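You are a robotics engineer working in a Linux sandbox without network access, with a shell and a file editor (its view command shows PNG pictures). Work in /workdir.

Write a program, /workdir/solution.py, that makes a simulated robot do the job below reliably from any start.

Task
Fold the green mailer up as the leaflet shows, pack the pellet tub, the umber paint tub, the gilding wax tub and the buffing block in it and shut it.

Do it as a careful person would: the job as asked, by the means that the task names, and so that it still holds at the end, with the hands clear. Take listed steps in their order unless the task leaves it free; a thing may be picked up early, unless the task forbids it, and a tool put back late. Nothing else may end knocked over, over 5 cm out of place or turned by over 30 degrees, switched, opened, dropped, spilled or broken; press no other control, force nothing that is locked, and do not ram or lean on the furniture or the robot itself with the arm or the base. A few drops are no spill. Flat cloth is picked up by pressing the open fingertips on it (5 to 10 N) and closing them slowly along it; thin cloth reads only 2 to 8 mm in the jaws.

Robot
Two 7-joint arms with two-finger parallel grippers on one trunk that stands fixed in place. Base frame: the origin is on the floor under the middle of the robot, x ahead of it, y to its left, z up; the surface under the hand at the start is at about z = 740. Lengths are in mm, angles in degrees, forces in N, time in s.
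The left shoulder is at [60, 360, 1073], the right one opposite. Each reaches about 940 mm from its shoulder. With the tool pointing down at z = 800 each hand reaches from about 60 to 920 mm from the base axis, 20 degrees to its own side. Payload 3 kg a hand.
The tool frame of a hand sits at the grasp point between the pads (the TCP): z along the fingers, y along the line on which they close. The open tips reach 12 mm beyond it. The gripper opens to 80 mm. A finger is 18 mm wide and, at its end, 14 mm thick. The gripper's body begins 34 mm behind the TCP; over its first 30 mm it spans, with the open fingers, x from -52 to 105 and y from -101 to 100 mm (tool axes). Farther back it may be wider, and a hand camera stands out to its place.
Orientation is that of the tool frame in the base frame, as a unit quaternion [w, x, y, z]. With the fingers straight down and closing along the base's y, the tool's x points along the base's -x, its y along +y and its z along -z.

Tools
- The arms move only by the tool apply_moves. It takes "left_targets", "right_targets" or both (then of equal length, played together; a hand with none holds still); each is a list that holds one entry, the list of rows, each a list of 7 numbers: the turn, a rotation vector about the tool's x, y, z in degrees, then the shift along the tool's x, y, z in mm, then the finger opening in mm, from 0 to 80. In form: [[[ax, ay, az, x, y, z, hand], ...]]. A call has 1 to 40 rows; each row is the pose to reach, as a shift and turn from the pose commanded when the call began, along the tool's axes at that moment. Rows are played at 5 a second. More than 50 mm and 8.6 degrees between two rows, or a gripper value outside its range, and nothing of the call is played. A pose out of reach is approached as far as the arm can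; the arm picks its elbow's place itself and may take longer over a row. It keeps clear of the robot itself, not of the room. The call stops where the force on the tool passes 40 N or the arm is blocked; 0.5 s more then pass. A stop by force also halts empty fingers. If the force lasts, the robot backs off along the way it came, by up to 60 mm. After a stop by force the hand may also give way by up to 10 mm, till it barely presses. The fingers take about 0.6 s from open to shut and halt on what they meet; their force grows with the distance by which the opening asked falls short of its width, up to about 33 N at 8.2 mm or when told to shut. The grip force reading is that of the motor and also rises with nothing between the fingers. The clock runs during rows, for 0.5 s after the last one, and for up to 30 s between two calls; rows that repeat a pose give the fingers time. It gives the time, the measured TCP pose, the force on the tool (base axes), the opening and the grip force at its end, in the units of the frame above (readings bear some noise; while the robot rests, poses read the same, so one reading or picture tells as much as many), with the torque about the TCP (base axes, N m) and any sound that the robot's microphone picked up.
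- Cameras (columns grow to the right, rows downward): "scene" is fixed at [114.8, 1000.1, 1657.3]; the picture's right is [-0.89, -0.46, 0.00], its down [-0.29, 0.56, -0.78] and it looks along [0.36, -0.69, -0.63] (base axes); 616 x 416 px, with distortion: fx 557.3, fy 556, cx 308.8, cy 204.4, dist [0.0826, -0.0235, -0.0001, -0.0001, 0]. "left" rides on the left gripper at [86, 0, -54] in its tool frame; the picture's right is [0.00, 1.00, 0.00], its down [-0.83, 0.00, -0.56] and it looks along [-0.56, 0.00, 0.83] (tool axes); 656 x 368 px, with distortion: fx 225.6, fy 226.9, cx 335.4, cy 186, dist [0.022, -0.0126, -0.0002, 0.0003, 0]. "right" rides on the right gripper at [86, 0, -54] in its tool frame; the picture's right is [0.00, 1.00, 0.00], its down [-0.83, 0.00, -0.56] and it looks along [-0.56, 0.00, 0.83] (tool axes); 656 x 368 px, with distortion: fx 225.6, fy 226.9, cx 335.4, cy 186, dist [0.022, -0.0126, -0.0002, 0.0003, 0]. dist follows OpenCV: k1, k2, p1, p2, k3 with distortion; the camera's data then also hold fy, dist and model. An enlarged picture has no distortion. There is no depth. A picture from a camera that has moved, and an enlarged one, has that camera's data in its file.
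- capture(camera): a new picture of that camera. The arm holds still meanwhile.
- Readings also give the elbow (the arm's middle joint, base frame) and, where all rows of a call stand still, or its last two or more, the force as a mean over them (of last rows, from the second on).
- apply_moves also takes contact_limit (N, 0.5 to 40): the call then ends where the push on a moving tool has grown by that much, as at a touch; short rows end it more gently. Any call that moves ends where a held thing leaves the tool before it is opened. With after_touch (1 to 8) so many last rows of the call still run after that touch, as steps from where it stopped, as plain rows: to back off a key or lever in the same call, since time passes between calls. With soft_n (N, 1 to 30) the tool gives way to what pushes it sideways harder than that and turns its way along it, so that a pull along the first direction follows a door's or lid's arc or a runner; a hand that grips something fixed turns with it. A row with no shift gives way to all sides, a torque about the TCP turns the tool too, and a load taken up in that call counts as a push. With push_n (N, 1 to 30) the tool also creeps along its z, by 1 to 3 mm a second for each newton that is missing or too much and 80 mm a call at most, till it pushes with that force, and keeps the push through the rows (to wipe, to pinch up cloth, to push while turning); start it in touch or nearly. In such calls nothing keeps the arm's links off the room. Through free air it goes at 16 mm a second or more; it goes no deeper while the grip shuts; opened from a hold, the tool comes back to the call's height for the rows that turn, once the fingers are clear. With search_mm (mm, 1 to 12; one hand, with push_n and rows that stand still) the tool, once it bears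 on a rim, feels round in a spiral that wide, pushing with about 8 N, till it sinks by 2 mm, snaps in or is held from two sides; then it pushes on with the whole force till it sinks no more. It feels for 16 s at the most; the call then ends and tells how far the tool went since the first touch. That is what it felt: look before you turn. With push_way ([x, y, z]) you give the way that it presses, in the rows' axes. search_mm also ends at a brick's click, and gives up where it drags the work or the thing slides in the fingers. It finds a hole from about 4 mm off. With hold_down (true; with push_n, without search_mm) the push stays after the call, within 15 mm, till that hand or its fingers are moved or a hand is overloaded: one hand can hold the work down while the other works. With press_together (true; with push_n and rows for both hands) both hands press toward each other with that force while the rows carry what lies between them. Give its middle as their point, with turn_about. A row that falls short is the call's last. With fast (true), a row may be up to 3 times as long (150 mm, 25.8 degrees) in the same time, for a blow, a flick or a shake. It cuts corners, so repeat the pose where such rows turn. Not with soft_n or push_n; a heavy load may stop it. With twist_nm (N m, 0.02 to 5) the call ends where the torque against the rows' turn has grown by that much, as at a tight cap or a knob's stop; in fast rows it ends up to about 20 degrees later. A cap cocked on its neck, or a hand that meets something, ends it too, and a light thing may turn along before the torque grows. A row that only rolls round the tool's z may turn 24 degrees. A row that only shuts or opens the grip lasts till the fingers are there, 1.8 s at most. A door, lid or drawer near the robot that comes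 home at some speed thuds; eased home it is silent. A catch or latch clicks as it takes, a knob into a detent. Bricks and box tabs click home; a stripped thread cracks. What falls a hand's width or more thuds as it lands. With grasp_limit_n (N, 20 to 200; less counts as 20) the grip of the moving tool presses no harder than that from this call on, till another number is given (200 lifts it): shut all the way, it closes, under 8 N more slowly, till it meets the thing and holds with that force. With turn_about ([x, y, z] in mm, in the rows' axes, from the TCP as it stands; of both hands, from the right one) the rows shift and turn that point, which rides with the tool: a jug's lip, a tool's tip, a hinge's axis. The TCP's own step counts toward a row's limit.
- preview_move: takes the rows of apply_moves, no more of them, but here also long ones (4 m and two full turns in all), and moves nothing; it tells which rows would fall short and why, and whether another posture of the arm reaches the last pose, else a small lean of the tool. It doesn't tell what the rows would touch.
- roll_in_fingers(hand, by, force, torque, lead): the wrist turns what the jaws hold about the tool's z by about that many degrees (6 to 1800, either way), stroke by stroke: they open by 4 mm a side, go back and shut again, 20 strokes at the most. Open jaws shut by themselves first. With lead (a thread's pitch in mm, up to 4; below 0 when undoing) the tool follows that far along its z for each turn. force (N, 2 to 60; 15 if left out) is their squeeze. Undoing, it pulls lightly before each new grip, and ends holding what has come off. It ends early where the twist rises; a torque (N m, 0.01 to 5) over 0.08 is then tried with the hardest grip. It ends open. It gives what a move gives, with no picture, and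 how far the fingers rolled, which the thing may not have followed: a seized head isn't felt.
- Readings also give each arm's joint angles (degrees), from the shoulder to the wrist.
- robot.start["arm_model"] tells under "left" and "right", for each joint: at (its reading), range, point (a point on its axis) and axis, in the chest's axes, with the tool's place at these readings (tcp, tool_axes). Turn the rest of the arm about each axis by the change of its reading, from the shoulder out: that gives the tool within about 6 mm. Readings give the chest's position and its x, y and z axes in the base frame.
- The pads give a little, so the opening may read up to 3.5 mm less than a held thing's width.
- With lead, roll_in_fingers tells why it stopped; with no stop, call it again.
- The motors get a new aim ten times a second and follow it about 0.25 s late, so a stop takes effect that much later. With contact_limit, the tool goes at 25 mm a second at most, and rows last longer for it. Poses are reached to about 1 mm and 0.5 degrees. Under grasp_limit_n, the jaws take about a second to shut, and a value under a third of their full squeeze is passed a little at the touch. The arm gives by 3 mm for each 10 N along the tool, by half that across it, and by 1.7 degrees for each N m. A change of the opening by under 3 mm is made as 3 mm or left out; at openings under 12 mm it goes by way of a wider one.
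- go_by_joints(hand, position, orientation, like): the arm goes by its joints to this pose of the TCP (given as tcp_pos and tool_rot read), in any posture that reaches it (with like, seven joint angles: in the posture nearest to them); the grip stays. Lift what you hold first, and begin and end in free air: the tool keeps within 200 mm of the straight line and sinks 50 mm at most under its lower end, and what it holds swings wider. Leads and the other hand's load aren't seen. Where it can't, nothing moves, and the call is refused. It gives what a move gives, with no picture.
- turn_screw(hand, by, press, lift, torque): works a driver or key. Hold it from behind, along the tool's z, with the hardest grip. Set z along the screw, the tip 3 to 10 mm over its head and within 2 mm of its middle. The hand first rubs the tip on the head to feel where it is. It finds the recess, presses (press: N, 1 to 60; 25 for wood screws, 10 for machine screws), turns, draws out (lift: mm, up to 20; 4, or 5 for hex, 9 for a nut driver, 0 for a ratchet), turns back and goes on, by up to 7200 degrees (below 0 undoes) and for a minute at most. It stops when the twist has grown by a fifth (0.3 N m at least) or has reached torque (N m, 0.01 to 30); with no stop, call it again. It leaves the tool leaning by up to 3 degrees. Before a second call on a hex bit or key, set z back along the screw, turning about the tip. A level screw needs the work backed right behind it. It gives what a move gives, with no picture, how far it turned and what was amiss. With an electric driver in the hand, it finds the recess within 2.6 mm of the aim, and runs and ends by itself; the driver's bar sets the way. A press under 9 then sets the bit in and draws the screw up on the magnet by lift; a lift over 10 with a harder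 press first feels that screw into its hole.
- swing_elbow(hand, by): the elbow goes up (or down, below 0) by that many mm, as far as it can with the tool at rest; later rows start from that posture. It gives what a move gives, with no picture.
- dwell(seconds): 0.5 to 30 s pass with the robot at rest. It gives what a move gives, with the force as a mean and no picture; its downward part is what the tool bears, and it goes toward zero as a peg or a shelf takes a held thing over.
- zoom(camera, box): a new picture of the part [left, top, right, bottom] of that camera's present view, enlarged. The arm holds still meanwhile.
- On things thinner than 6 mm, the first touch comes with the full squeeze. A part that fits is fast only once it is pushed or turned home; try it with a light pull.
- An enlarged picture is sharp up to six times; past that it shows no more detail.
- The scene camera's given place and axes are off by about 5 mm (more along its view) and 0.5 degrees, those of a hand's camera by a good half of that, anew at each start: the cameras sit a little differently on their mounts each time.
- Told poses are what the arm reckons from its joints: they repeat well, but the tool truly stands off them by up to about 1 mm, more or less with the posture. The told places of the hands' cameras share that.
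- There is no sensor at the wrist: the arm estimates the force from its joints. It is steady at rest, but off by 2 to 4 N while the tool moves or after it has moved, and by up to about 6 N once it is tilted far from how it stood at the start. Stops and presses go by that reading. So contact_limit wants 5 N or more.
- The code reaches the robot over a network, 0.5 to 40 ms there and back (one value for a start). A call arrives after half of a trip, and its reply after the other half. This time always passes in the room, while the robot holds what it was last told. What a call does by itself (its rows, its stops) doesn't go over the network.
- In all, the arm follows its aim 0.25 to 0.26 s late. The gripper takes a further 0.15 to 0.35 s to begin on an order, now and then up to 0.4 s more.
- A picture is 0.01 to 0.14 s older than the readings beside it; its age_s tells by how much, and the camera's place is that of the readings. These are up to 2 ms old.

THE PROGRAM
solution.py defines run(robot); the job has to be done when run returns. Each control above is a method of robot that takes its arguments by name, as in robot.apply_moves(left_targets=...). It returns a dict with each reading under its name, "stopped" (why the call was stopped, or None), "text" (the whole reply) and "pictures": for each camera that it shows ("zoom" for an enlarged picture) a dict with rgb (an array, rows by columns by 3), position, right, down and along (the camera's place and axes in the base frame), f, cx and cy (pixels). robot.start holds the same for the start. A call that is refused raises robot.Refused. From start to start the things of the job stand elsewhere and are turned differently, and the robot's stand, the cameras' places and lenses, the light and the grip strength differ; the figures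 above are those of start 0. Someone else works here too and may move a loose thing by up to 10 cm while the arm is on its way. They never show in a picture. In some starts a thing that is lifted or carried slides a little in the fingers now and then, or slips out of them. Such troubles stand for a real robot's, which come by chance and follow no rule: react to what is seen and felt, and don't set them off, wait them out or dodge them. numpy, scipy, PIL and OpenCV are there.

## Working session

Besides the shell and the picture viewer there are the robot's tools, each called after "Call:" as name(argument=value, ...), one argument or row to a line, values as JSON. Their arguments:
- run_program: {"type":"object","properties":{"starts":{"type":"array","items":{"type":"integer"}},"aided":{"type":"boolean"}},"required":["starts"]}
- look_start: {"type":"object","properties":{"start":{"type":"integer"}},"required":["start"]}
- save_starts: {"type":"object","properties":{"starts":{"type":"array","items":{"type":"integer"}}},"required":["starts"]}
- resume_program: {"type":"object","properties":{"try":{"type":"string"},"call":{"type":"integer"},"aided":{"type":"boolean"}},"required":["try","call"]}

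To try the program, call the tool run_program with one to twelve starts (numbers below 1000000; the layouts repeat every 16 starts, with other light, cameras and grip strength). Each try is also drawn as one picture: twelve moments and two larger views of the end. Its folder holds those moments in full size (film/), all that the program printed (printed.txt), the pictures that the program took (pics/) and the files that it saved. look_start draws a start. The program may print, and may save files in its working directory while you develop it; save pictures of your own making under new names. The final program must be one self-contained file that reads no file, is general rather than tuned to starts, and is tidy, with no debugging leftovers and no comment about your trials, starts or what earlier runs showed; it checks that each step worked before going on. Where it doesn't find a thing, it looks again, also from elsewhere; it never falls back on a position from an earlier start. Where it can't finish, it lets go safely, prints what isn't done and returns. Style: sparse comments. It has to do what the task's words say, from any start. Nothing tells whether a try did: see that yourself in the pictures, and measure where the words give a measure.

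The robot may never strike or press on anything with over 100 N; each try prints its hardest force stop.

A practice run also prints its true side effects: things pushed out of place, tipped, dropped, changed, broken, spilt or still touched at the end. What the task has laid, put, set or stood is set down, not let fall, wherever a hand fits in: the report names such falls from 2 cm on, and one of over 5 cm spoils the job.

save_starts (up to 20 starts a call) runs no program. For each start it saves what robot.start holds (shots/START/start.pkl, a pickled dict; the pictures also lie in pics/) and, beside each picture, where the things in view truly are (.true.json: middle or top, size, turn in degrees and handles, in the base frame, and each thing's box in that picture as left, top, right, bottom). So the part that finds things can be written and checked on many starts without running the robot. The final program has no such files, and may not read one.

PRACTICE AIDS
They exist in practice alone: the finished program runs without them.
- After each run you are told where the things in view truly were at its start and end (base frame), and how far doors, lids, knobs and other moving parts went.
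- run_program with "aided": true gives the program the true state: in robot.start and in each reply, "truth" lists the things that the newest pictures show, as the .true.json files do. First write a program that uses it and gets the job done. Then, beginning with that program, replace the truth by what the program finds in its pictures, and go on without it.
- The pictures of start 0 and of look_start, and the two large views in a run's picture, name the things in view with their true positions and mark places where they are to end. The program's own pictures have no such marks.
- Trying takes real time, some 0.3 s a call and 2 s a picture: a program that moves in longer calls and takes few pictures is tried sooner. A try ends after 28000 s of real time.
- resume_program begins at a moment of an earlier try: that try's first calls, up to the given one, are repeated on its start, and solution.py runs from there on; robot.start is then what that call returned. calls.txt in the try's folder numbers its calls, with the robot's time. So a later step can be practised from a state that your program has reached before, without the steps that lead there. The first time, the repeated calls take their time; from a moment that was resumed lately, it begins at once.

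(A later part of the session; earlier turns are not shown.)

```bash
cd /workdir && ls && cat dev/lib0.py
```

```text
__pycache__
dev
mk.sh
mont.py
pics
runs
shots
solution.py
start0
tmp.py
tmp_geo.py
tmp_mont.py
import json, pickle, time
import numpy as np, cv2
from scipy.spatial.transform import Rotation as Rot, Slerp

def unit(v):
    v=np.asarray(v,float); return v/np.linalg.norm(v)
def pose(p,R):
    T=np.eye(4); T[:3,:3]=R; T[:3,3]=p; return T
def frame(z,x):
    z=unit(z); x=unit(np.asarray(x,float)-z*np.dot(x,z)); return np.column_stack([x,np.cross(z,x),z])
def rot(axis,deg): return Rot.from_rotvec(unit(axis)*np.radians(deg)).as_matrix()
DOWN=frame([0,0,-1],[-1,0,0])
def read_pose(r,h):
    w,x,y,z=r[h+'_tool_rot']; return pose(r[h+'_tcp_pos'],Rot.from_quat([x,y,z,w]).as_matrix())
def blend(A,B,t):
    rv=Rot.from_matrix(A[:3,:3].T@B[:3,:3]).as_rotvec()
    return pose(A[:3,3]*(1-t)+B[:3,3]*t,A[:3,:3]@Rot.from_rotvec(rv*t).as_matrix())
def split(h,R):
    z=R[:,2]; ax=np.cross([0,0,-1],z); n=np.linalg.norm(ax)
    sw=ax/n*np.arctan2(n,-z[2]) if n>1e-9 else np.zeros(3)
    x=Rot.from_rotvec(-sw).apply(R[:,0]); lo=-225 if h=='left' else -135
    return np.r_[np.degrees(sw[:2]),(np.degrees(np.arctan2(-x[1],-x[0]))-lo)%360+lo]
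def between(h,A,B,t):
    a=split(h,A[:3,:3])*(1-t)+split(h,B[:3,:3])*t
    return pose(A[:3,3]*(1-t)+B[:3,3]*t,Rot.from_rotvec([a[0],a[1],0],degrees=True).as_matrix()@rot([0,0,1],a[2])@DOWN)
def span(h,A,B):
    P=[between(h,A,B,t) for t in np.linspace(0,1,7)]
    return np.linalg.norm(A[:3,3]-B[:3,3]),6*max(gap(p,q)[1] for p,q in zip(P,P[1:]))
def gap(A,B):
    return np.linalg.norm(A[:3,3]-B[:3,3]),np.degrees(Rot.from_matrix(A[:3,:3].T@B[:3,:3]).magnitude())

class Bot:
    def __init__(s,robot):
        s.r=robot; s.last=robot.start; s.M=np.eye(4); s.k={h:Kin(robot.start if 'arm_model' in robot.start else pickle.load(open('/workdir/shots/9/start.pkl','rb')),h) for h in ('left','right')}
        s.cmd={h:read_pose(robot.start,h) for h in ('left','right')}
        s.grip={h:float(np.clip(robot.start[h+'_grip_width'],0,80)) for h in s.cmd}
        for h in s.grip:
            if s.grip[h]<12: s.grip[h]=0.0
    def pose(s,h): return read_pose(s.last,h)
    def tip(s,h): return (np.linalg.inv(s.M)@s.pose(h)@[0,0,12,1])[:3]
    def at(s,p,R=None,off=(0,0,12)):
        return s.M@pose(np.array(p,float)-R@np.array(off,float),R)
    def state(s,tag='',cam='scene',box=None):
        if cam: s.shot(cam,box)
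        else: s.truth=s.last.get('truth')
        o=[]
        for t in s.truth or []:
            n=t['name']
            if n=='green mailer': o.insert(0,f"M{t['centre']} y{t['yaw']+90} t{t['tilt']}")
            elif 'now' in t and abs(t['now'])>0.5: o.append(''.join(w[0] for w in n.split()[2:]).upper()+f"={t['now']:.0f}")
        print('##',tag,' '.join(o[:1]+sorted(o[1:])))
    def q(s,h): return np.array(s.last[h+'_joint angles'])
    def clear(s): return '%d/%s'%clearance(s.k['left'],s.q('left'),s.k['right'],s.q('right'))
    def force(s,h): return np.array(s.last[h+'_contact_force'])
    def rows(s,h,seq):
        inv=np.linalg.inv(s.cmd[h]); out=[]
        for T,g in seq:
            D=inv@T
            out.append([float(v) for v in (*np.degrees(Rot.from_matrix(D[:3,:3]).as_rotvec()),*D[:3,3],g)])
        return out
    def go(s,left=None,right=None,step=40.,turn=8.,quiet=False,**kw):
        plan={}
        for h,p in (('left',left),('right',right)):
            if p is None: continue
            if not isinstance(p,list): p=[p]
            g=s.grip[h]; q=[]
            for w in p:
                if isinstance(w,tuple): T,g=w
                else: T=w
                q.append((s.cmd[h] if T is None else T,g))
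            plan[h]=q
        n=max(len(q) for q in plan.values())
        for q in plan.values(): q+= [q[-1]]*(n-len(q))
        seq={h:[] for h in plan}; prev={h:(s.cmd[h],s.grip[h]) for h in plan}
        for i in range(n):
            k=1
            for h in plan:
                d,a=span(h,prev[h][0],plan[h][i][0]); k=max(k,int(np.ceil(d/step-1e-6)),int(np.ceil(a/turn-1e-6)))
            for h in plan:
                for j in range(1,k+1):
                    seq[h].append((between(h,prev[h][0],plan[h][i][0],j/k),plan[h][i][1]))
                prev[h]=plan[h][i]
        N=len(next(iter(seq.values())))
        for a in range(0,N,40):
            args={h+'_targets':[s.rows(h,seq[h][a:a+40])] for h in seq}
            s.last=r=s.r.apply_moves(**args,**kw)
            for h in seq: s.cmd[h],s.grip[h]=seq[h][a:a+40][-1]
            for h in seq:
                d,an=gap(s.cmd[h],s.pose(h))
                if (d>6+0.5*np.linalg.norm(s.force(h)) or an>6) and 'push_n' not in kw and not r['stopped']: print('SHORT',h,round(d,1),round(an,1)); s.cmd[h]=s.pose(h) if 'out of reach' in r['text'] else s.cmd[h]; assert d<25 and an<15,r['text'][-300:]
            extra=[l for l in r['text'].split('\n') if not l.startswith(('time_s','left_','right_','chest','left joints','right joints'))]
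            extra=[l for l in extra if not l.startswith('stops so far')]
            if extra: print('  >>',' | '.join(extra)[:400])
            if r['stopped'] or 'push_n' in kw or 'soft_n' in kw:
                for h in (s.cmd if r['stopped'] and 'force on the tool' in r['stopped'] else seq): s.cmd[h]=s.pose(h)
            if not quiet:
                for h in seq:
                    d,an=gap(s.cmd[h],s.pose(h))
                    print(f"t{r['time_s']:.1f} {h[0]} p{np.round(s.tip(h),1)} err {d:.1f}/{an:.1f} F{s.force(h)} w{r[h+'_grip_width']:.0f} c{s.clear()}",'STOP' if r['stopped'] else '')
            if r['stopped']: return r
        return r
    def shot(s,cam,box=None):
        r=s.r.capture(camera=cam) if box is None else s.r.zoom(camera=cam,box=[int(v) for v in box])
        s.truth=r.get('truth')
        return r['pictures'][cam if box is None else 'zoom']

def project(pic,P):
    P=np.atleast_2d(np.asarray(P,float))-pic['position']
    x,y,z=P@pic['right'],P@pic['down'],P@pic['along']
    x,y=x/z,y/z
    if 'dist' in pic:
        k1,k2,p1,p2,k3=pic['dist']; r2=x*x+y*y; k=1+k1*r2+k2*r2**2+k3*r2**3
        x,y=x*k+2*p1*x*y+p2*(r2+2*x*x),y*k+p1*(r2+2*y*y)+2*p2*x*y
    return np.column_stack([pic['f']*x+pic['cx'],pic.get('fy',pic['f'])*y+pic['cy']])

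def tool(yaw=0,lean=0,side=0):
    """yaw 0: camera to -X. lean>0: body leans to camera side. side>0: body leans to tool +y"""
    return rot([0,0,1],yaw)@DOWN@rot([0,1,0],-lean)@rot([1,0,0],side)
def set_frame(b,x,y,a): b.M=pose([x,y,749],rot([0,0,1],a))

class Kin:
    def __init__(s,start,h):
        m=start['arm_model'][h]; C=np.array(start['chest axes']).T; c=np.array(start['chest position'])
        s.q0=np.array(m['at']); s.lim=np.array(m['range'])
        s.P=P=np.array(m['point'])@C.T+c; A=np.array(m['axis'])@C.T; s.A=A=A/np.linalg.norm(A,axis=1)[:,None]
        s.T0=T=pose(C@np.array(m['tcp'])+c,C@np.array(m['tool_axes']).T)
        W=P[4]; f=A[4]*np.sign(A[4]@(W-P[3])); n=A[5]
        b=[(2,P[0]+(P[2]-P[0])*t,65) for t in np.linspace(0,.8,5)]
        b+=[(3,P[3]+A[3]*t,62) for t in (-55,0,55)]
        b+=[(4,W-f*t,57) for t in (340,300,260,220)]
        b+=[(4,W-f*t+n*o,r) for t,o,r in ((180,35,50),(140,65,40),(100,80,35),(60,85,35),(0,80,48))]
        b+=[(5,W+n*o,50) for o in (-5,40)]
        up=-T[:3,2]
        b+=[(5,T[:3,3]+up*t,47) for t in (175,210,230)]+[(5,(W+T[:3,3]+up*207)/2,50)]
        b+=[(6,T[:3,3]+up*t,46) for t in (125,150)]
        loc=[((0,y,z),r) for y in (-78,-52,-26,0,26,52,78) for z,r in ((-57,26),(-82,29))]+[((-36,0,-64),25),((95,0,-66),21),((60,0,-83),8)]
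        loc+=[((-40,-45,-128),30),((0,75,-112),22)]
        b+=[(6,T[:3,:3]@p+T[:3,3],r) for p,r in loc]
        s.link=np.array([k for k,_,_ in b]); s.C=np.array([p for _,p,_ in b]); s.r=np.array([r for *_,r in b],float)
    def chain(s,q):
        T=np.eye(4); out=[]
        for a,p,d in zip(s.A,s.P,np.radians(q-s.q0)):
            R=cv2.Rodrigues(a*d)[0]; T=T@pose(p-R@p,R); out.append(T)
        return np.array(out)
    def balls(s,q):
        G=s.chain(q)[s.link]; return np.einsum('nij,nj->ni',G[:,:3,:3],s.C)+G[:,:3,3]
    def ik(s,T,q,it=60):
        q=np.array(q,float)
        for _ in range(it):
            G=s.chain(q); E=G[-1]@s.T0
            e=np.r_[(T[:3,3]-E[:3,3])/300,cv2.Rodrigues(T[:3,:3]@E[:3,:3].T)[0].ravel()]
            if np.abs(e).max()<5e-4: return q,True
            a=np.einsum('nij,nj->ni',G[:,:3,:3],s.A); p=np.einsum('nij,nj->ni',G[:,:3,:3],s.P)+G[:,:3,3]
            J=np.vstack([np.cross(a,E[:3,3]-p).T/300,a.T])
            e*=min(1,.15/np.linalg.norm(e))
            q=np.clip(q+np.degrees(J.T@np.linalg.solve(J@J.T+1e-3*np.eye(6),e)),s.lim[:,0]+2,s.lim[:,1]-2)
        return q,False
def clearance(kl,ql,kr,qr):
    d=np.linalg.norm(kl.balls(ql)[:,None]-kr.balls(qr)[None],axis=2)-kl.r[:,None]-kr.r[None]
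    hh=(kl.link==6)[:,None]&(kr.link==6)[None]; return round(d[hh].min()),round(d[~hh].min())
def ang(b,name):
    v=[t['now'] for t in b.last['truth'] if t['name']=='green mailer '+name]
    return v[0] if v else None
def true_frame(b):
    t=[t for t in b.last['truth'] if t['name']=='green mailer'][0]
    set_frame(b,t['centre'][0],t['centre'][1],t['yaw']+90)
def look(b,cam,P,w=100,tag=None):
    p0=b.r.start['pictures'].get(cam) if cam=='scene' else None
    if cam=='scene': pic=b.scene
    else:
        T=b.pose(cam); R=T[:3,:3]; pic=dict(position=T[:3,3]+R@[86,0,-54],right=R@[0,1,0],down=R@[-.827,0,-.562],along=R@[-.562,0,.827],f=225.6,cx=335.4,cy=186)
    u,v=project(pic,(b.M@[*P,1])[:3])[0]; h=w*.56
    u=np.clip(u,w/2,610-w/2); v=np.clip(v,h/2,366-h/2)
    return b.shot(cam,[u-w/2,v-h/2,u+w/2,v+h/2])
```

```bash
cd /workdir && cat dev/s1.py dev/s2.py
```

```text
HIDE=()
def ab(n): return ''.join(w[0] for w in n.split()[2:]).upper()
def st(b,tag,hs='lr'):
    d={t['name']:t for t in b.last.get('truth') or []}
    m=d.get('green mailer')
    s=' '.join(f"{ab(n)}={t['now']:.0f}" for n,t in sorted(d.items()) if 'now' in t and abs(t['now'])>.5 and 'mailer' in n and ab(n) not in HIDE)
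    f=' '.join(f"{h[0]}{np.round(b.tip(h)).astype(int)}F{np.round(b.force(h)).astype(int)}" for h in('left','right') if h[0] in hs)
    if m:
        c=(np.linalg.inv(b.M)@[*m['centre'],1])[:3]; a=np.degrees(np.arctan2(b.M[1,0],b.M[0,0]))
        m=f"M{np.round(c).astype(int)}y{m['yaw']+90-a:.0f}t{m['tilt']}"
    print('#',tag,m,s,f,b.clear())
def up(b,h,d):
    T=b.pose(h).copy(); T[2,3]+=d; return T
def about(b,T,p,axis,deg):
    R=rot(axis,deg); p=np.array(p,float)
    return b.M@pose(p-R@p,R)@np.linalg.inv(b.M)@T
def drag(b):
    true_frame(b); x0=b.M[0,3]
    b.go(left=b.at([60,0,240],tool(0,-25)),quiet=True); b.shot('left')
    RL=tool(0,0)
    b.go(left=(b.at([45,0,10],RL),80),quiet=True)
    b.go(left=[b.at([45,0,-1],RL)]*3,step=3,quiet=True)
    b.go(left=b.at([-35,0,-1],RL),step=8,quiet=True)
    b.go(left=b.at([-35,0,30],RL),quiet=True); st(b,'drag')
    true_frame(b)
def front(b):
    RL=tool(180,20); o=(9,0,12)
    def R(x,z,lean=0): return b.at([x,-25,z],tool(0,lean),(-9,0,12))
    b.go(left=[b.at([0,20,60],tool(-90)),(b.at([26,20,20],RL,o),80)],quiet=True)
    b.go(left=[b.at([26,20,-3],RL,o)]*3,step=3,quiet=True)
    b.go(right=[(R(-170,120,30),0),R(-150,-20,40),R(-112,-8,40)],step=30,quiet=True)
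    pts=[]
    for a in list(range(0,131,10))+[133]*3:
        c,s=np.cos(np.radians(a)),np.sin(np.radians(a))
        pts.append(R(-59-48*c-1.5*s,1.5+48*s-1.5*c,40))
    b.go(right=pts,step=10,quiet=True); st(b,'push')
    b.last=b.r.dwell(seconds=8)
    b.go(right=[pts[10],pts[7],R(-115,40,40),R(-125,110,20)],step=25,quiet=True); st(b,'rel')
    b.go(left=b.at([60,20,130],tool(180,20),o),quiet=True)
def cen(b,*ns): print('   ',[(ab(t['name']),np.round((np.linalg.inv(b.M)@[*t['centre'],1])[:3]).astype(int).tolist()) for t in b.last['truth'] if ab(t['name']) in ns])
def pinch(b,h,Y,lean=10,z=32,**other):
    RR=tool(90 if h=='right' else -90,lean)
    b.go(**{h:[(b.at([-68,Y,95],RR),60)]},**other,quiet=True)
    G=b.at([-59,Y,z],RR)
    b.go(**{h:[b.at([-68,Y,z],RR),b.at([-62,Y,z],RR)]+[(G,0)]*6},quiet=True)
    return G
HOOK=tool(0,0,58); HO=(9,40,-12)
def hook_at(b,a,d=186):
    c,s=np.cos(np.radians(a)),np.sin(np.radians(a))
    return b.at([59+d*c+1.5*s,82.5,1.5+d*s-1.5*c],HOOK,HO)
def back1(b):
    b.go(left=[(b.at([190,120,220],tool(0,-10)),80)],quiet=True); b.shot('left')
    G=pinch(b,'right',50,left=[b.at([250,170,70],HOOK,HO)])
    b.go(right=about(b,G,(0,-149,0),(1,0,0),18),quiet=True); st(b,'roll')
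    b.go(left=[b.at([247,140,51],HOOK,HO),b.at([247,76,51],HOOK,HO)],quiet=True); st(b,'in')
    b.go(right=[about(b,G,(0,-149,0),(1,0,0),14),G,G],left=[b.at([247,76,51],HOOK,HO),b.at([241,83,51],HOOK,HO)],step=12,quiet=True); st(b,'unroll')
    b.go(right=[(G,50)]*3+[b.at([-66,50,85],tool(90,10))],quiet=True); st(b,'free')
    RH=tool(0,0)
    b.go(right=[(b.at([0,-15,85],RH),80),b.at([0,-15,25],RH)],quiet=True)
    b.go(right=[b.at([0,-15,-3],RH)]*3,left=[hook_at(b,15.5)],step=5,quiet=True); st(b,'hold')
    a0=15.5
    for A in (40,70,92):
        b.go(left=[hook_at(b,a) for a in np.linspace(a0,A,5)[1:]],step=15,quiet=True); st(b,A); a0=A
    b.shot('scene')
    b.go(left=[hook_at(b,a) for a in (80,60,42)],step=25,quiet=True); st(b,'rel')
def back2(b):
    RH=tool(90,0)
    b.go(right=[b.at([0,-15,80],tool(0,0)),b.at([-20,-120,90],tool(20,0)),(b.at([0,-197,80],RH),70),b.at([0,-197,12],RH)],quiet=True)
    b.go(right=[b.at([0,-197,-4],RH)]*3,step=5,quiet=True); st(b,'hold')
    a0=42
    for A in (70,100,120,130,138):
        b.go(left=[hook_at(b,a) for a in np.linspace(a0,A,5)[1:]],step=15,quiet=True); st(b,A); a0=A
    b.last=b.r.dwell(seconds=10); st(b,'dwell')
    b.shot('scene')
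    b.go(left=[hook_at(b,a) for a in (115,100,80,65)],step=25,quiet=True); st(b,'rel')

HAND={1:'left',-1:'right'}
def put(b,sg,p,yaw=0,lean=0,side=0,off=(0,0,12)):
    return b.at([p[0],sg*p[1],p[2]],tool(sg*yaw,lean,sg*side),(off[0],sg*off[1],off[2]))
def ear_pose(b,sg,end,phi,wall,r=42,z=28):
    c,s=np.cos(np.radians(phi)),np.sin(np.radians(phi))
    k=11.5
    x=end*(59+35/np.tan(np.radians(wall))-r*s+k*c); y=95+r*c+k*s
    t=np.clip(phi/90,0,1)
    if end>0: return put(b,sg,(x,y,z+3),-50*(1-t),25-13*t,0,(0,-47,12))
    return put(b,sg,(x,y,z),0,0,0,(0,-47,12))
def lift(T,d):
    T=T.copy(); T[2,3]+=d; return T
def shift(b,T,d):
    T=T.copy(); T[:3,3]+=b.M[:3,:3]@np.array(d,float); return T
def ears(b,sg,top=138):
    h=HAND[sg]
    for end,wall in ((-1,90),(1,79)):
        P=lambda a: ear_pose(b,sg,end,a,wall)
        S=shift(b,P(-10),(0,sg*35,0))
        b.go(**{h:[(lift(S,70),80),S,P(-10)]},quiet=True)
        b.go(**{h:[P(a) for a in range(0,91,15)]},step=15,quiet=True); st(b,90)
        b.go(**{h:[P(a) for a in np.linspace(90,top,5)[1:]]},step=15,quiet=True); st(b,top)
        b.last=b.r.dwell(seconds=6)
        b.go(**{h:[P(110),P(85),P(60),lift(shift(b,P(60),(0,sg*30,0)),70)]},step=25,quiet=True); st(b,'rel')
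def unpinch(b,h,G):
    b.go(**{h:[(G,40)]*3+[lift(shift(b,G,(-7,0,0)),60)]},quiet=True)
def wall_pt(a,r,t=1.5):
    c,s=np.cos(np.radians(a)),np.sin(np.radians(a))
    return (-5,98+r*c+t*s,1.5+r*s-t*c)
def prebend(b,sg,G,A=42):
    h,o=HAND[sg],HAND[-sg]
    P=lambda z: put(b,sg,(-5,203,z),0,0,18,(0,14,12))
    b.go(**{h:[(P(60),0),P(12)]},quiet=True)
    b.go(**{h:[P(-3)]*3},step=5,quiet=True); st(b,'press')
    R=lambda a: about(b,G,(0,sg*98,1.5),(-sg,0,0),a)
    for a0,a1 in ((0,15),(15,32),(32,A)):
        b.go(**{o:[R(a) for a in np.linspace(a0,a1,4)[1:]]},step=20,quiet=True); st(b,a1)
    b.last=b.r.dwell(seconds=4)
    b.go(**{o:[R(A*.7)]},step=20,quiet=True)
    b.go(**{h:[P(25),put(b,sg,(-5,245,45),0,0,18)],o:[R(A*.7)]},quiet=True); st(b,'off')
    b.go(**{o:[R(a) for a in np.linspace(A*.7,0,5)[1:]]},step=20,quiet=True); st(b,'down')
def raise1(b,sg):
    h=HAND[sg]
    P=lambda a,r=118: put(b,sg,wall_pt(a,r),0,0,np.interp(a,(15,90),(44,15)),(0,40,-3))
    b.go(**{h:[(put(b,sg,(-5,250,60),0,0,44,(0,40,-3)),80),put(b,sg,(-5,240,26),0,0,44,(0,40,-3))]},quiet=True)
    b.go(**{h:[P(12)]},quiet=True); st(b,'hook')
    for a0,a1 in ((12,40),(40,65),(65,90)):
        b.go(**{h:[P(a) for a in np.linspace(a0,a1,4)[1:]]},step=20,quiet=True); st(b,a1)
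    b.shot(h)
    b.last=b.r.dwell(seconds=4)
    b.go(**{h:[P(70),P(50),P(38),P(38,170)]},step=25,quiet=True); st(b,'rel')
def over_pt(a,r):
    c,s=np.cos(np.radians(a)),np.sin(np.radians(a))
    return (-5,96-r*s+3.5*c,58+r*c+3.5*s)
def roll(b,sg,W=50):
    h=HAND[sg]
    out=(0,-W/2-14,12)
    P=lambda a,r=100: put(b,sg,wall_pt(a,r,3),0,0,np.interp(a,(30,90),(35,10)),out)
    b.go(**{h:[(shift(b,P(30),(0,sg*50,50)),W),shift(b,P(30),(0,sg*30,0)),P(30)]},quiet=True); st(b,'in')
    b.go(**{h:[P(a) for a in (45,60,75,88)]},step=20,quiet=True); st(b,88)
    Q=lambda a: put(b,sg,over_pt(a,42),0,0,10*(1-a/90),(0,-W/2-14+14*np.clip((a-60)/30,0,1),12))
    for a0,a1 in ((0,45),(45,90)):
        b.go(**{h:[Q(a) for a in np.linspace(a0,a1,4)[1:]]},step=15,quiet=True); st(b,a1)
    D=lambda y,z,w=W: (put(b,sg,(-5,y,z),off=(0,-w/2,12)),w)
    b.go(**{h:[D(55,50),D(56,40),D(60,30),D(62,21)]},step=8,quiet=True); st(b,'d21')
    b.go(**{h:[D(70,21,34)]*2+[D(80,21,22)]*2+[D(88,21,12)]*2+[D(94.5,21,0)]*5},step=8,quiet=True); st(b,'sq'); print(b.last[h+'_grip_width'],b.last[h+'_grip_force'])
    b.go(**{h:[D(82,21,25)]*4},quiet=True)
    b.go(**{h:[D(82,72,25)]},quiet=True); st(b,'rel')
    P=lambda z: put(b,sg,(-5,94.5,z),off=(0,-7,12))
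    b.go(**{h:[(P(72),0)]*3+[P(63),P(60),P(57),P(57)]},quiet=True); st(b,'click'); print([k for k in b.last if not k.startswith(('left','right'))])
    b.go(**{h:[P(90)]},quiet=True)
def earhold(b):
    P=lambda z,y=101: b.at([0,y,z],tool(90,-78),(-9,0,3))
    b.go(left=[(b.at([-70,200,190],tool(-90,0)),76),b.at([-50,220,190],tool(0,0)),b.at([-10,220,150],tool(90,-40)),P(85,150),P(70)],quiet=True); st(b,'over')
    w0=76
    for w,z in ((62,59.5),(50,57),(40,54.5),(40,51)):
        b.go(left=[(P(z),w0)]*3+[(P(z),w)]*3,quiet=True); st(b,z); w0=w
```

```bash
cd /workdir && cat dev/s3.py dev/e8.py dev/e7.py; cat runs/049_start9/calls.txt | tail -40
```

```text
def wing_pose(b,sg,phi,r=38,z=130):
    c,s=np.cos(np.radians(phi)),np.sin(np.radians(phi)); k=11.5
    t=np.clip(phi/90,0,1)
    return put(b,sg,(61-r*s+k*c,87+r*c+k*s,z),-45*(1-t),15,0,(0,-47,12))
def grab_tuck(b,h,Y,lean=20,z=201):
    RR=tool(90 if h=='right' else -90,lean)
    G=b.at([59.5,Y,z],RR)
    b.go(**{h:[(lift(G,55),60),G]+[(G,0)]*6},quiet=True); st(b,'tuck')
    return G
def wing(b,sg,top=160):
    h=HAND[sg]; P=lambda a: wing_pose(b,sg,a)
    S=shift(b,P(-12),(0,sg*40,0))
    b.go(**{h:[(shift(b,S,(-90,sg*20,30)),80),shift(b,S,(0,0,30)),S,P(-12)]},quiet=True)
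    a0=-12
    for A in (45,90,125,145,top):
        b.go(**{h:[P(a) for a in np.linspace(a0,A,4)[1:]]},step=15,quiet=True); st(b,A); a0=A
    b.last=b.r.dwell(seconds=6)
    b.go(**{h:[P(135),P(105),P(75),shift(b,P(75),(-20,sg*50,20))]},step=25,quiet=True); st(b,'rel')
def u2(a): return np.array([np.cos(np.radians(a)),np.sin(np.radians(a))])
def corner(th): return np.array([59,59.5])+114.4*u2(180-th)
def on_tuck(th,ta,r): return corner(th)+r*u2(180-th+ta)+1.5*u2(90-th+ta)
def on_lid(th,a): return corner(th)-a*u2(180-th)+1.5*u2(90-th)
def xz(b,sg,p,t,off): return put(b,sg,(p[0],0,p[1]),-90,0,-t,off)
def crease(b,sg,top=112):
    h,o=HAND[sg],HAND[-sg]
    H=put(b,-sg,(-35,94.5,38),0,38)
    b.go(**{o:[(shift(b,H,(-40,0,70)),36),shift(b,H,(-20,0,35)),H]+[(H,0)]*5},grasp_limit_n=200,quiet=True); st(b,'hold')
    P=lambda th,t,dz=0: xz(b,sg,corner(th)+21*u2(90+t)-[0,dz],t,(0,0,12))
    b.go(**{h:[(lift(P(90,0),50),50),P(90,0)]+[(P(90,0),0)]*5},quiet=True)
    b.go(**{h:[P(90+8*k,36*k,2.5*k) for k in (.25,.5,.75,1)]},quiet=True); st(b,'roll',h[0])
    b.last=b.r.dwell(seconds=3)
    b.go(**{h:[P(92,24)]},quiet=True)
    b.go(**{h:[(None,80)]*4},quiet=True); st(b,'open',h[0])
    Q=lambda th,ta,up=0: xz(b,sg,corner(th)+52*u2(180-th+ta)+[0,up],np.interp(ta,(25,80,115),(4,14,33)),(0,-np.interp(ta,(20,60),(25,38)),-34))
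    b.go(**{h:[Q(90,24,12),Q(90,24,0)]},quiet=True); st(b,'palm',h[0])
    for ta,th in ((45,89),(65,88),(85,87),(100,86),(top,85)):
        b.go(**{h:[Q(th,ta-10),Q(th,ta)]},step=10,quiet=True); st(b,ta,h[0])
    b.last=b.r.dwell(seconds=6)
    b.go(**{h:[Q(85,95),Q(85,80),Q(87,62),Q(88,60,45)]},step=15,quiet=True); st(b,'rel',h[0])
    b.go(**{o:[(H,36)]*3},quiet=True)
    b.go(**{o:[shift(b,H,(-25,0,40)),put(b,-sg,(-60,260,150))]},quiet=True); st(b,'clear',h[0])
def front_pose(b,p): return b.at([p[0],-10,p[1]],tool(0,45),(-9,0,12))
def lower(b,H):
    B=lambda th,d=98,dz=0: b.at([on_lid(th,114.4-d)[0],0,on_lid(th,114.4-d)[1]+dz],tool(-180,18),(-9,0,12))
    A=lambda p: front_pose(b,p)
    b.go(right=[(H,36)]*3,quiet=True)
    b.go(right=[shift(b,H,(-28,0,38)),(shift(b,H,(-70,0,40)),60),A((-85,54)),A((-60,54))],left=[(b.at([70,0,240],tool(-150)),70),B(100,150),B(98,104)],quiet=True); st(b,'ready')
    b.go(left=[B(90,104),B(82,102),B(74,100),B(66,96),B(58,94),B(49,92)],step=15,quiet=True); st(b,49)
    b.go(right=[A((-120,60))],quiet=True)
    b.go(left=[B(t,90) for t in (40,30,20,12,5)],step=15,quiet=True); st(b,5)
    b.last=b.r.dwell(seconds=4)
    b.go(left=[B(t,90) for t in (15,27,40)]+[B(45,90,25)],step=20,quiet=True); st(b,'up')
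def cap(b,th,dx=0,dz=0):
    be=.42*th-1; a=u2(90-be); f=u2(180-be); n=u2(90-th)
    T=np.array([0,0.])
    for _ in range(4):
        s=np.clip((61-T[1])/a[1],0,36)
        T[0]=60.5+dx+max(14*-f[0],(14+s/3)*-f[0]-s*a[0])
        T[1]+=(1.5-(T+46*a+98*f-[59,59.5])@n)/n[1]
    return xz(b,1,T+[0,dz],-be,(0,0,12))
def shut(b):
    A=lambda p: front_pose(b,p)
    b.go(left=[(b.at([60,0,170],tool(-135)),0),cap(b,40,10,50),cap(b,40,8)],quiet=True)
    b.go(left=[cap(b,33,1)],right=[A((-130,125)),A(on_tuck(34,40,33))],quiet=True); st(b,'cap'); b.shot('right')
    for ta in (65,80,92,103,114):
        b.go(right=[A(on_tuck(34,ta,33))]*2,step=8,quiet=True); st(b,ta)
    for th,ta,r in ((27,114,33),(22,113,30),(17,110,24)):
        b.go(left=[cap(b,th,1)]*2,right=[A(on_tuck(th,ta,r))]*2,step=5,quiet=True); st(b,th)
    b.go(right=[A((-70,73)),A((-110,80))],step=10,quiet=True); st(b,'off'); b.shot('right')
    for th in (10,4,0,-3):
        b.go(left=[cap(b,th,2)]*2,step=5,quiet=True); st(b,th,'l')
    b.last=b.r.dwell(seconds=4)
    b.go(left=[cap(b,0,6,10),cap(b,0,8,100)],quiet=True); st(b,'done','l')
    b.last=b.r.dwell(seconds=5); st(b,'done','l')

HIDE='LIW LOW LWT RIW RWT ROW RBE LBE LFE RFE LLW RLW'.split()
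def run(robot):
    b=Bot(robot); set_frame(b,491.5,159.5,1)
    lower(b,b.pose('right')); shut(b)
    b.shot('right'); b.shot('left')

def thing(b,n):
    for cam in ('left','right','scene'):
        for t in b.last.get('truth') or []:
            if t['name']==n: return t
        b.shot(cam); b.last['truth']=b.truth
    for t in b.last.get('truth') or []:
        if t['name']==n: return t
def W(p,R): return pose(np.array(p,float)-R@[0,0,12],R)
def pack(b,h,n,wd,rel,push=None):
    t=thing(b,n); print(t)
    c=np.array(t['centre']); yaw=0
    if 'block' in n: yaw=(t['yaw']+90)%180-90
    if 'umber' in n: yaw=80
    R=tool(yaw); z=c[2]-t['size'][2]/2+12
    sg=1 if h=='left' else -1
    b.go(**{h:[b.at([-40,sg*280,200],tool(0,0)),(W([c[0],c[1],900],R),wd+20),W([c[0],c[1],z+30],R),W([c[0],c[1],z],R)]},quiet=True)
    f0=b.r.dwell(seconds=.5)[h+'_contact_force']
    b.go(**{h:[(None,0)]*3},grasp_limit_n=20,quiet=True); print(b.last[h+'_grip_width'],b.last[h+'_grip_force'])
    b.go(**{h:[W([c[0],c[1],850],R)]},quiet=True)
    print(f0,b.r.dwell(seconds=.5)[h+'_contact_force'])
    P=lambda x,y,z: b.at([x,y,z],tool(0,0))
    sg=1 if h=='left' else -1
    b.go(**{h:[P(max(-30,b.tip(h)[0]),sg*290,105),P(-30,sg*290,105),P(-25,sg*170,105),P(-15,rel[1],100),P(*rel,70),P(*rel,30)]},quiet=True)
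    b.go(**{h:[P(*rel,17.5)]},step=6,quiet=True); st(b,'down',h[0])
    b.go(**{h:[(None,wd+8)]*3},quiet=True)
    if push:
        x=rel[0]-wd/2-12
        b.go(**{h:[P(x,rel[1],18)]+[(P(x,rel[1],18),wd*.45)]*3+[P(push[0]-wd*.445-9,push[1],18),P(push[0]-wd*.445-15,push[1],18)]},step=12,quiet=True); st(b,'push',h[0])
    p=b.tip(h)
    b.go(**{h:[P(p[0]-3,p[1],110)]},quiet=True); b.shot(h); b.last['truth']=b.truth
    for t in b.truth:
        if 'mailer' not in t['name']: print('   ',t['name'],np.round((np.linalg.inv(b.M)@[*t['centre'],1])[:3]),t['tilt'],t['yaw'])
    b.go(**{h:[P(-40,sg*230,200)]},quiet=True)
def run(robot):
    b=Bot(robot); set_frame(b,495,158,1)
    b.go(right=[(b.at([-40,-230,230],tool(0,0)),80)],left=[(b.at([-40,230,230],tool(0,0)),80)],quiet=True)
    b.shot('left'); b.last['truth']=b.truth; true_frame(b); st(b,'start')
    pack(b,'left','pellet tub',53,(0,28),(28,48))
    pack(b,'right','umber paint tub',37,(-8,-10),(35,0))
    pack(b,'right','gilding wax tub',37,(-26,38))
    pack(b,'right','buffing block',36,(-12,-41))
    st(b,'end'); b.shot('scene')
234 484.0 s dwell
235 485.0 s apply_moves
236 487.3 s apply_moves
237 488.6 s apply_moves
238 489.6 s apply_moves
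239 490.7 s apply_moves
240 491.8 s apply_moves
241 492.7 s apply_moves
242 493.8 s apply_moves
243 500.3 s dwell
244 502.8 s apply_moves
245 504.3 s apply_moves
246 509.0 s apply_moves
247 510.8 s apply_moves
248 511.8 s apply_moves
249 513.8 s apply_moves
250 518.3 s dwell
251 520.0 s apply_moves
252 523.5 s apply_moves
253 524.9 s apply_moves
254 524.9 s capture
255 526.1 s apply_moves
256 527.2 s apply_moves
257 528.1 s apply_moves
258 529.0 s apply_moves
259 530.0 s apply_moves
260 531.3 s apply_moves
261 532.4 s apply_moves
262 533.5 s apply_moves
263 535.4 s apply_moves
264 535.4 s capture
265 536.4 s apply_moves
266 537.3 s apply_moves
267 538.2 s apply_moves
268 539.9 s apply_moves
269 544.4 s dwell
270 546.5 s apply_moves
271 552.0 s dwell
272 552.0 s capture
273 552.1 s capture
```

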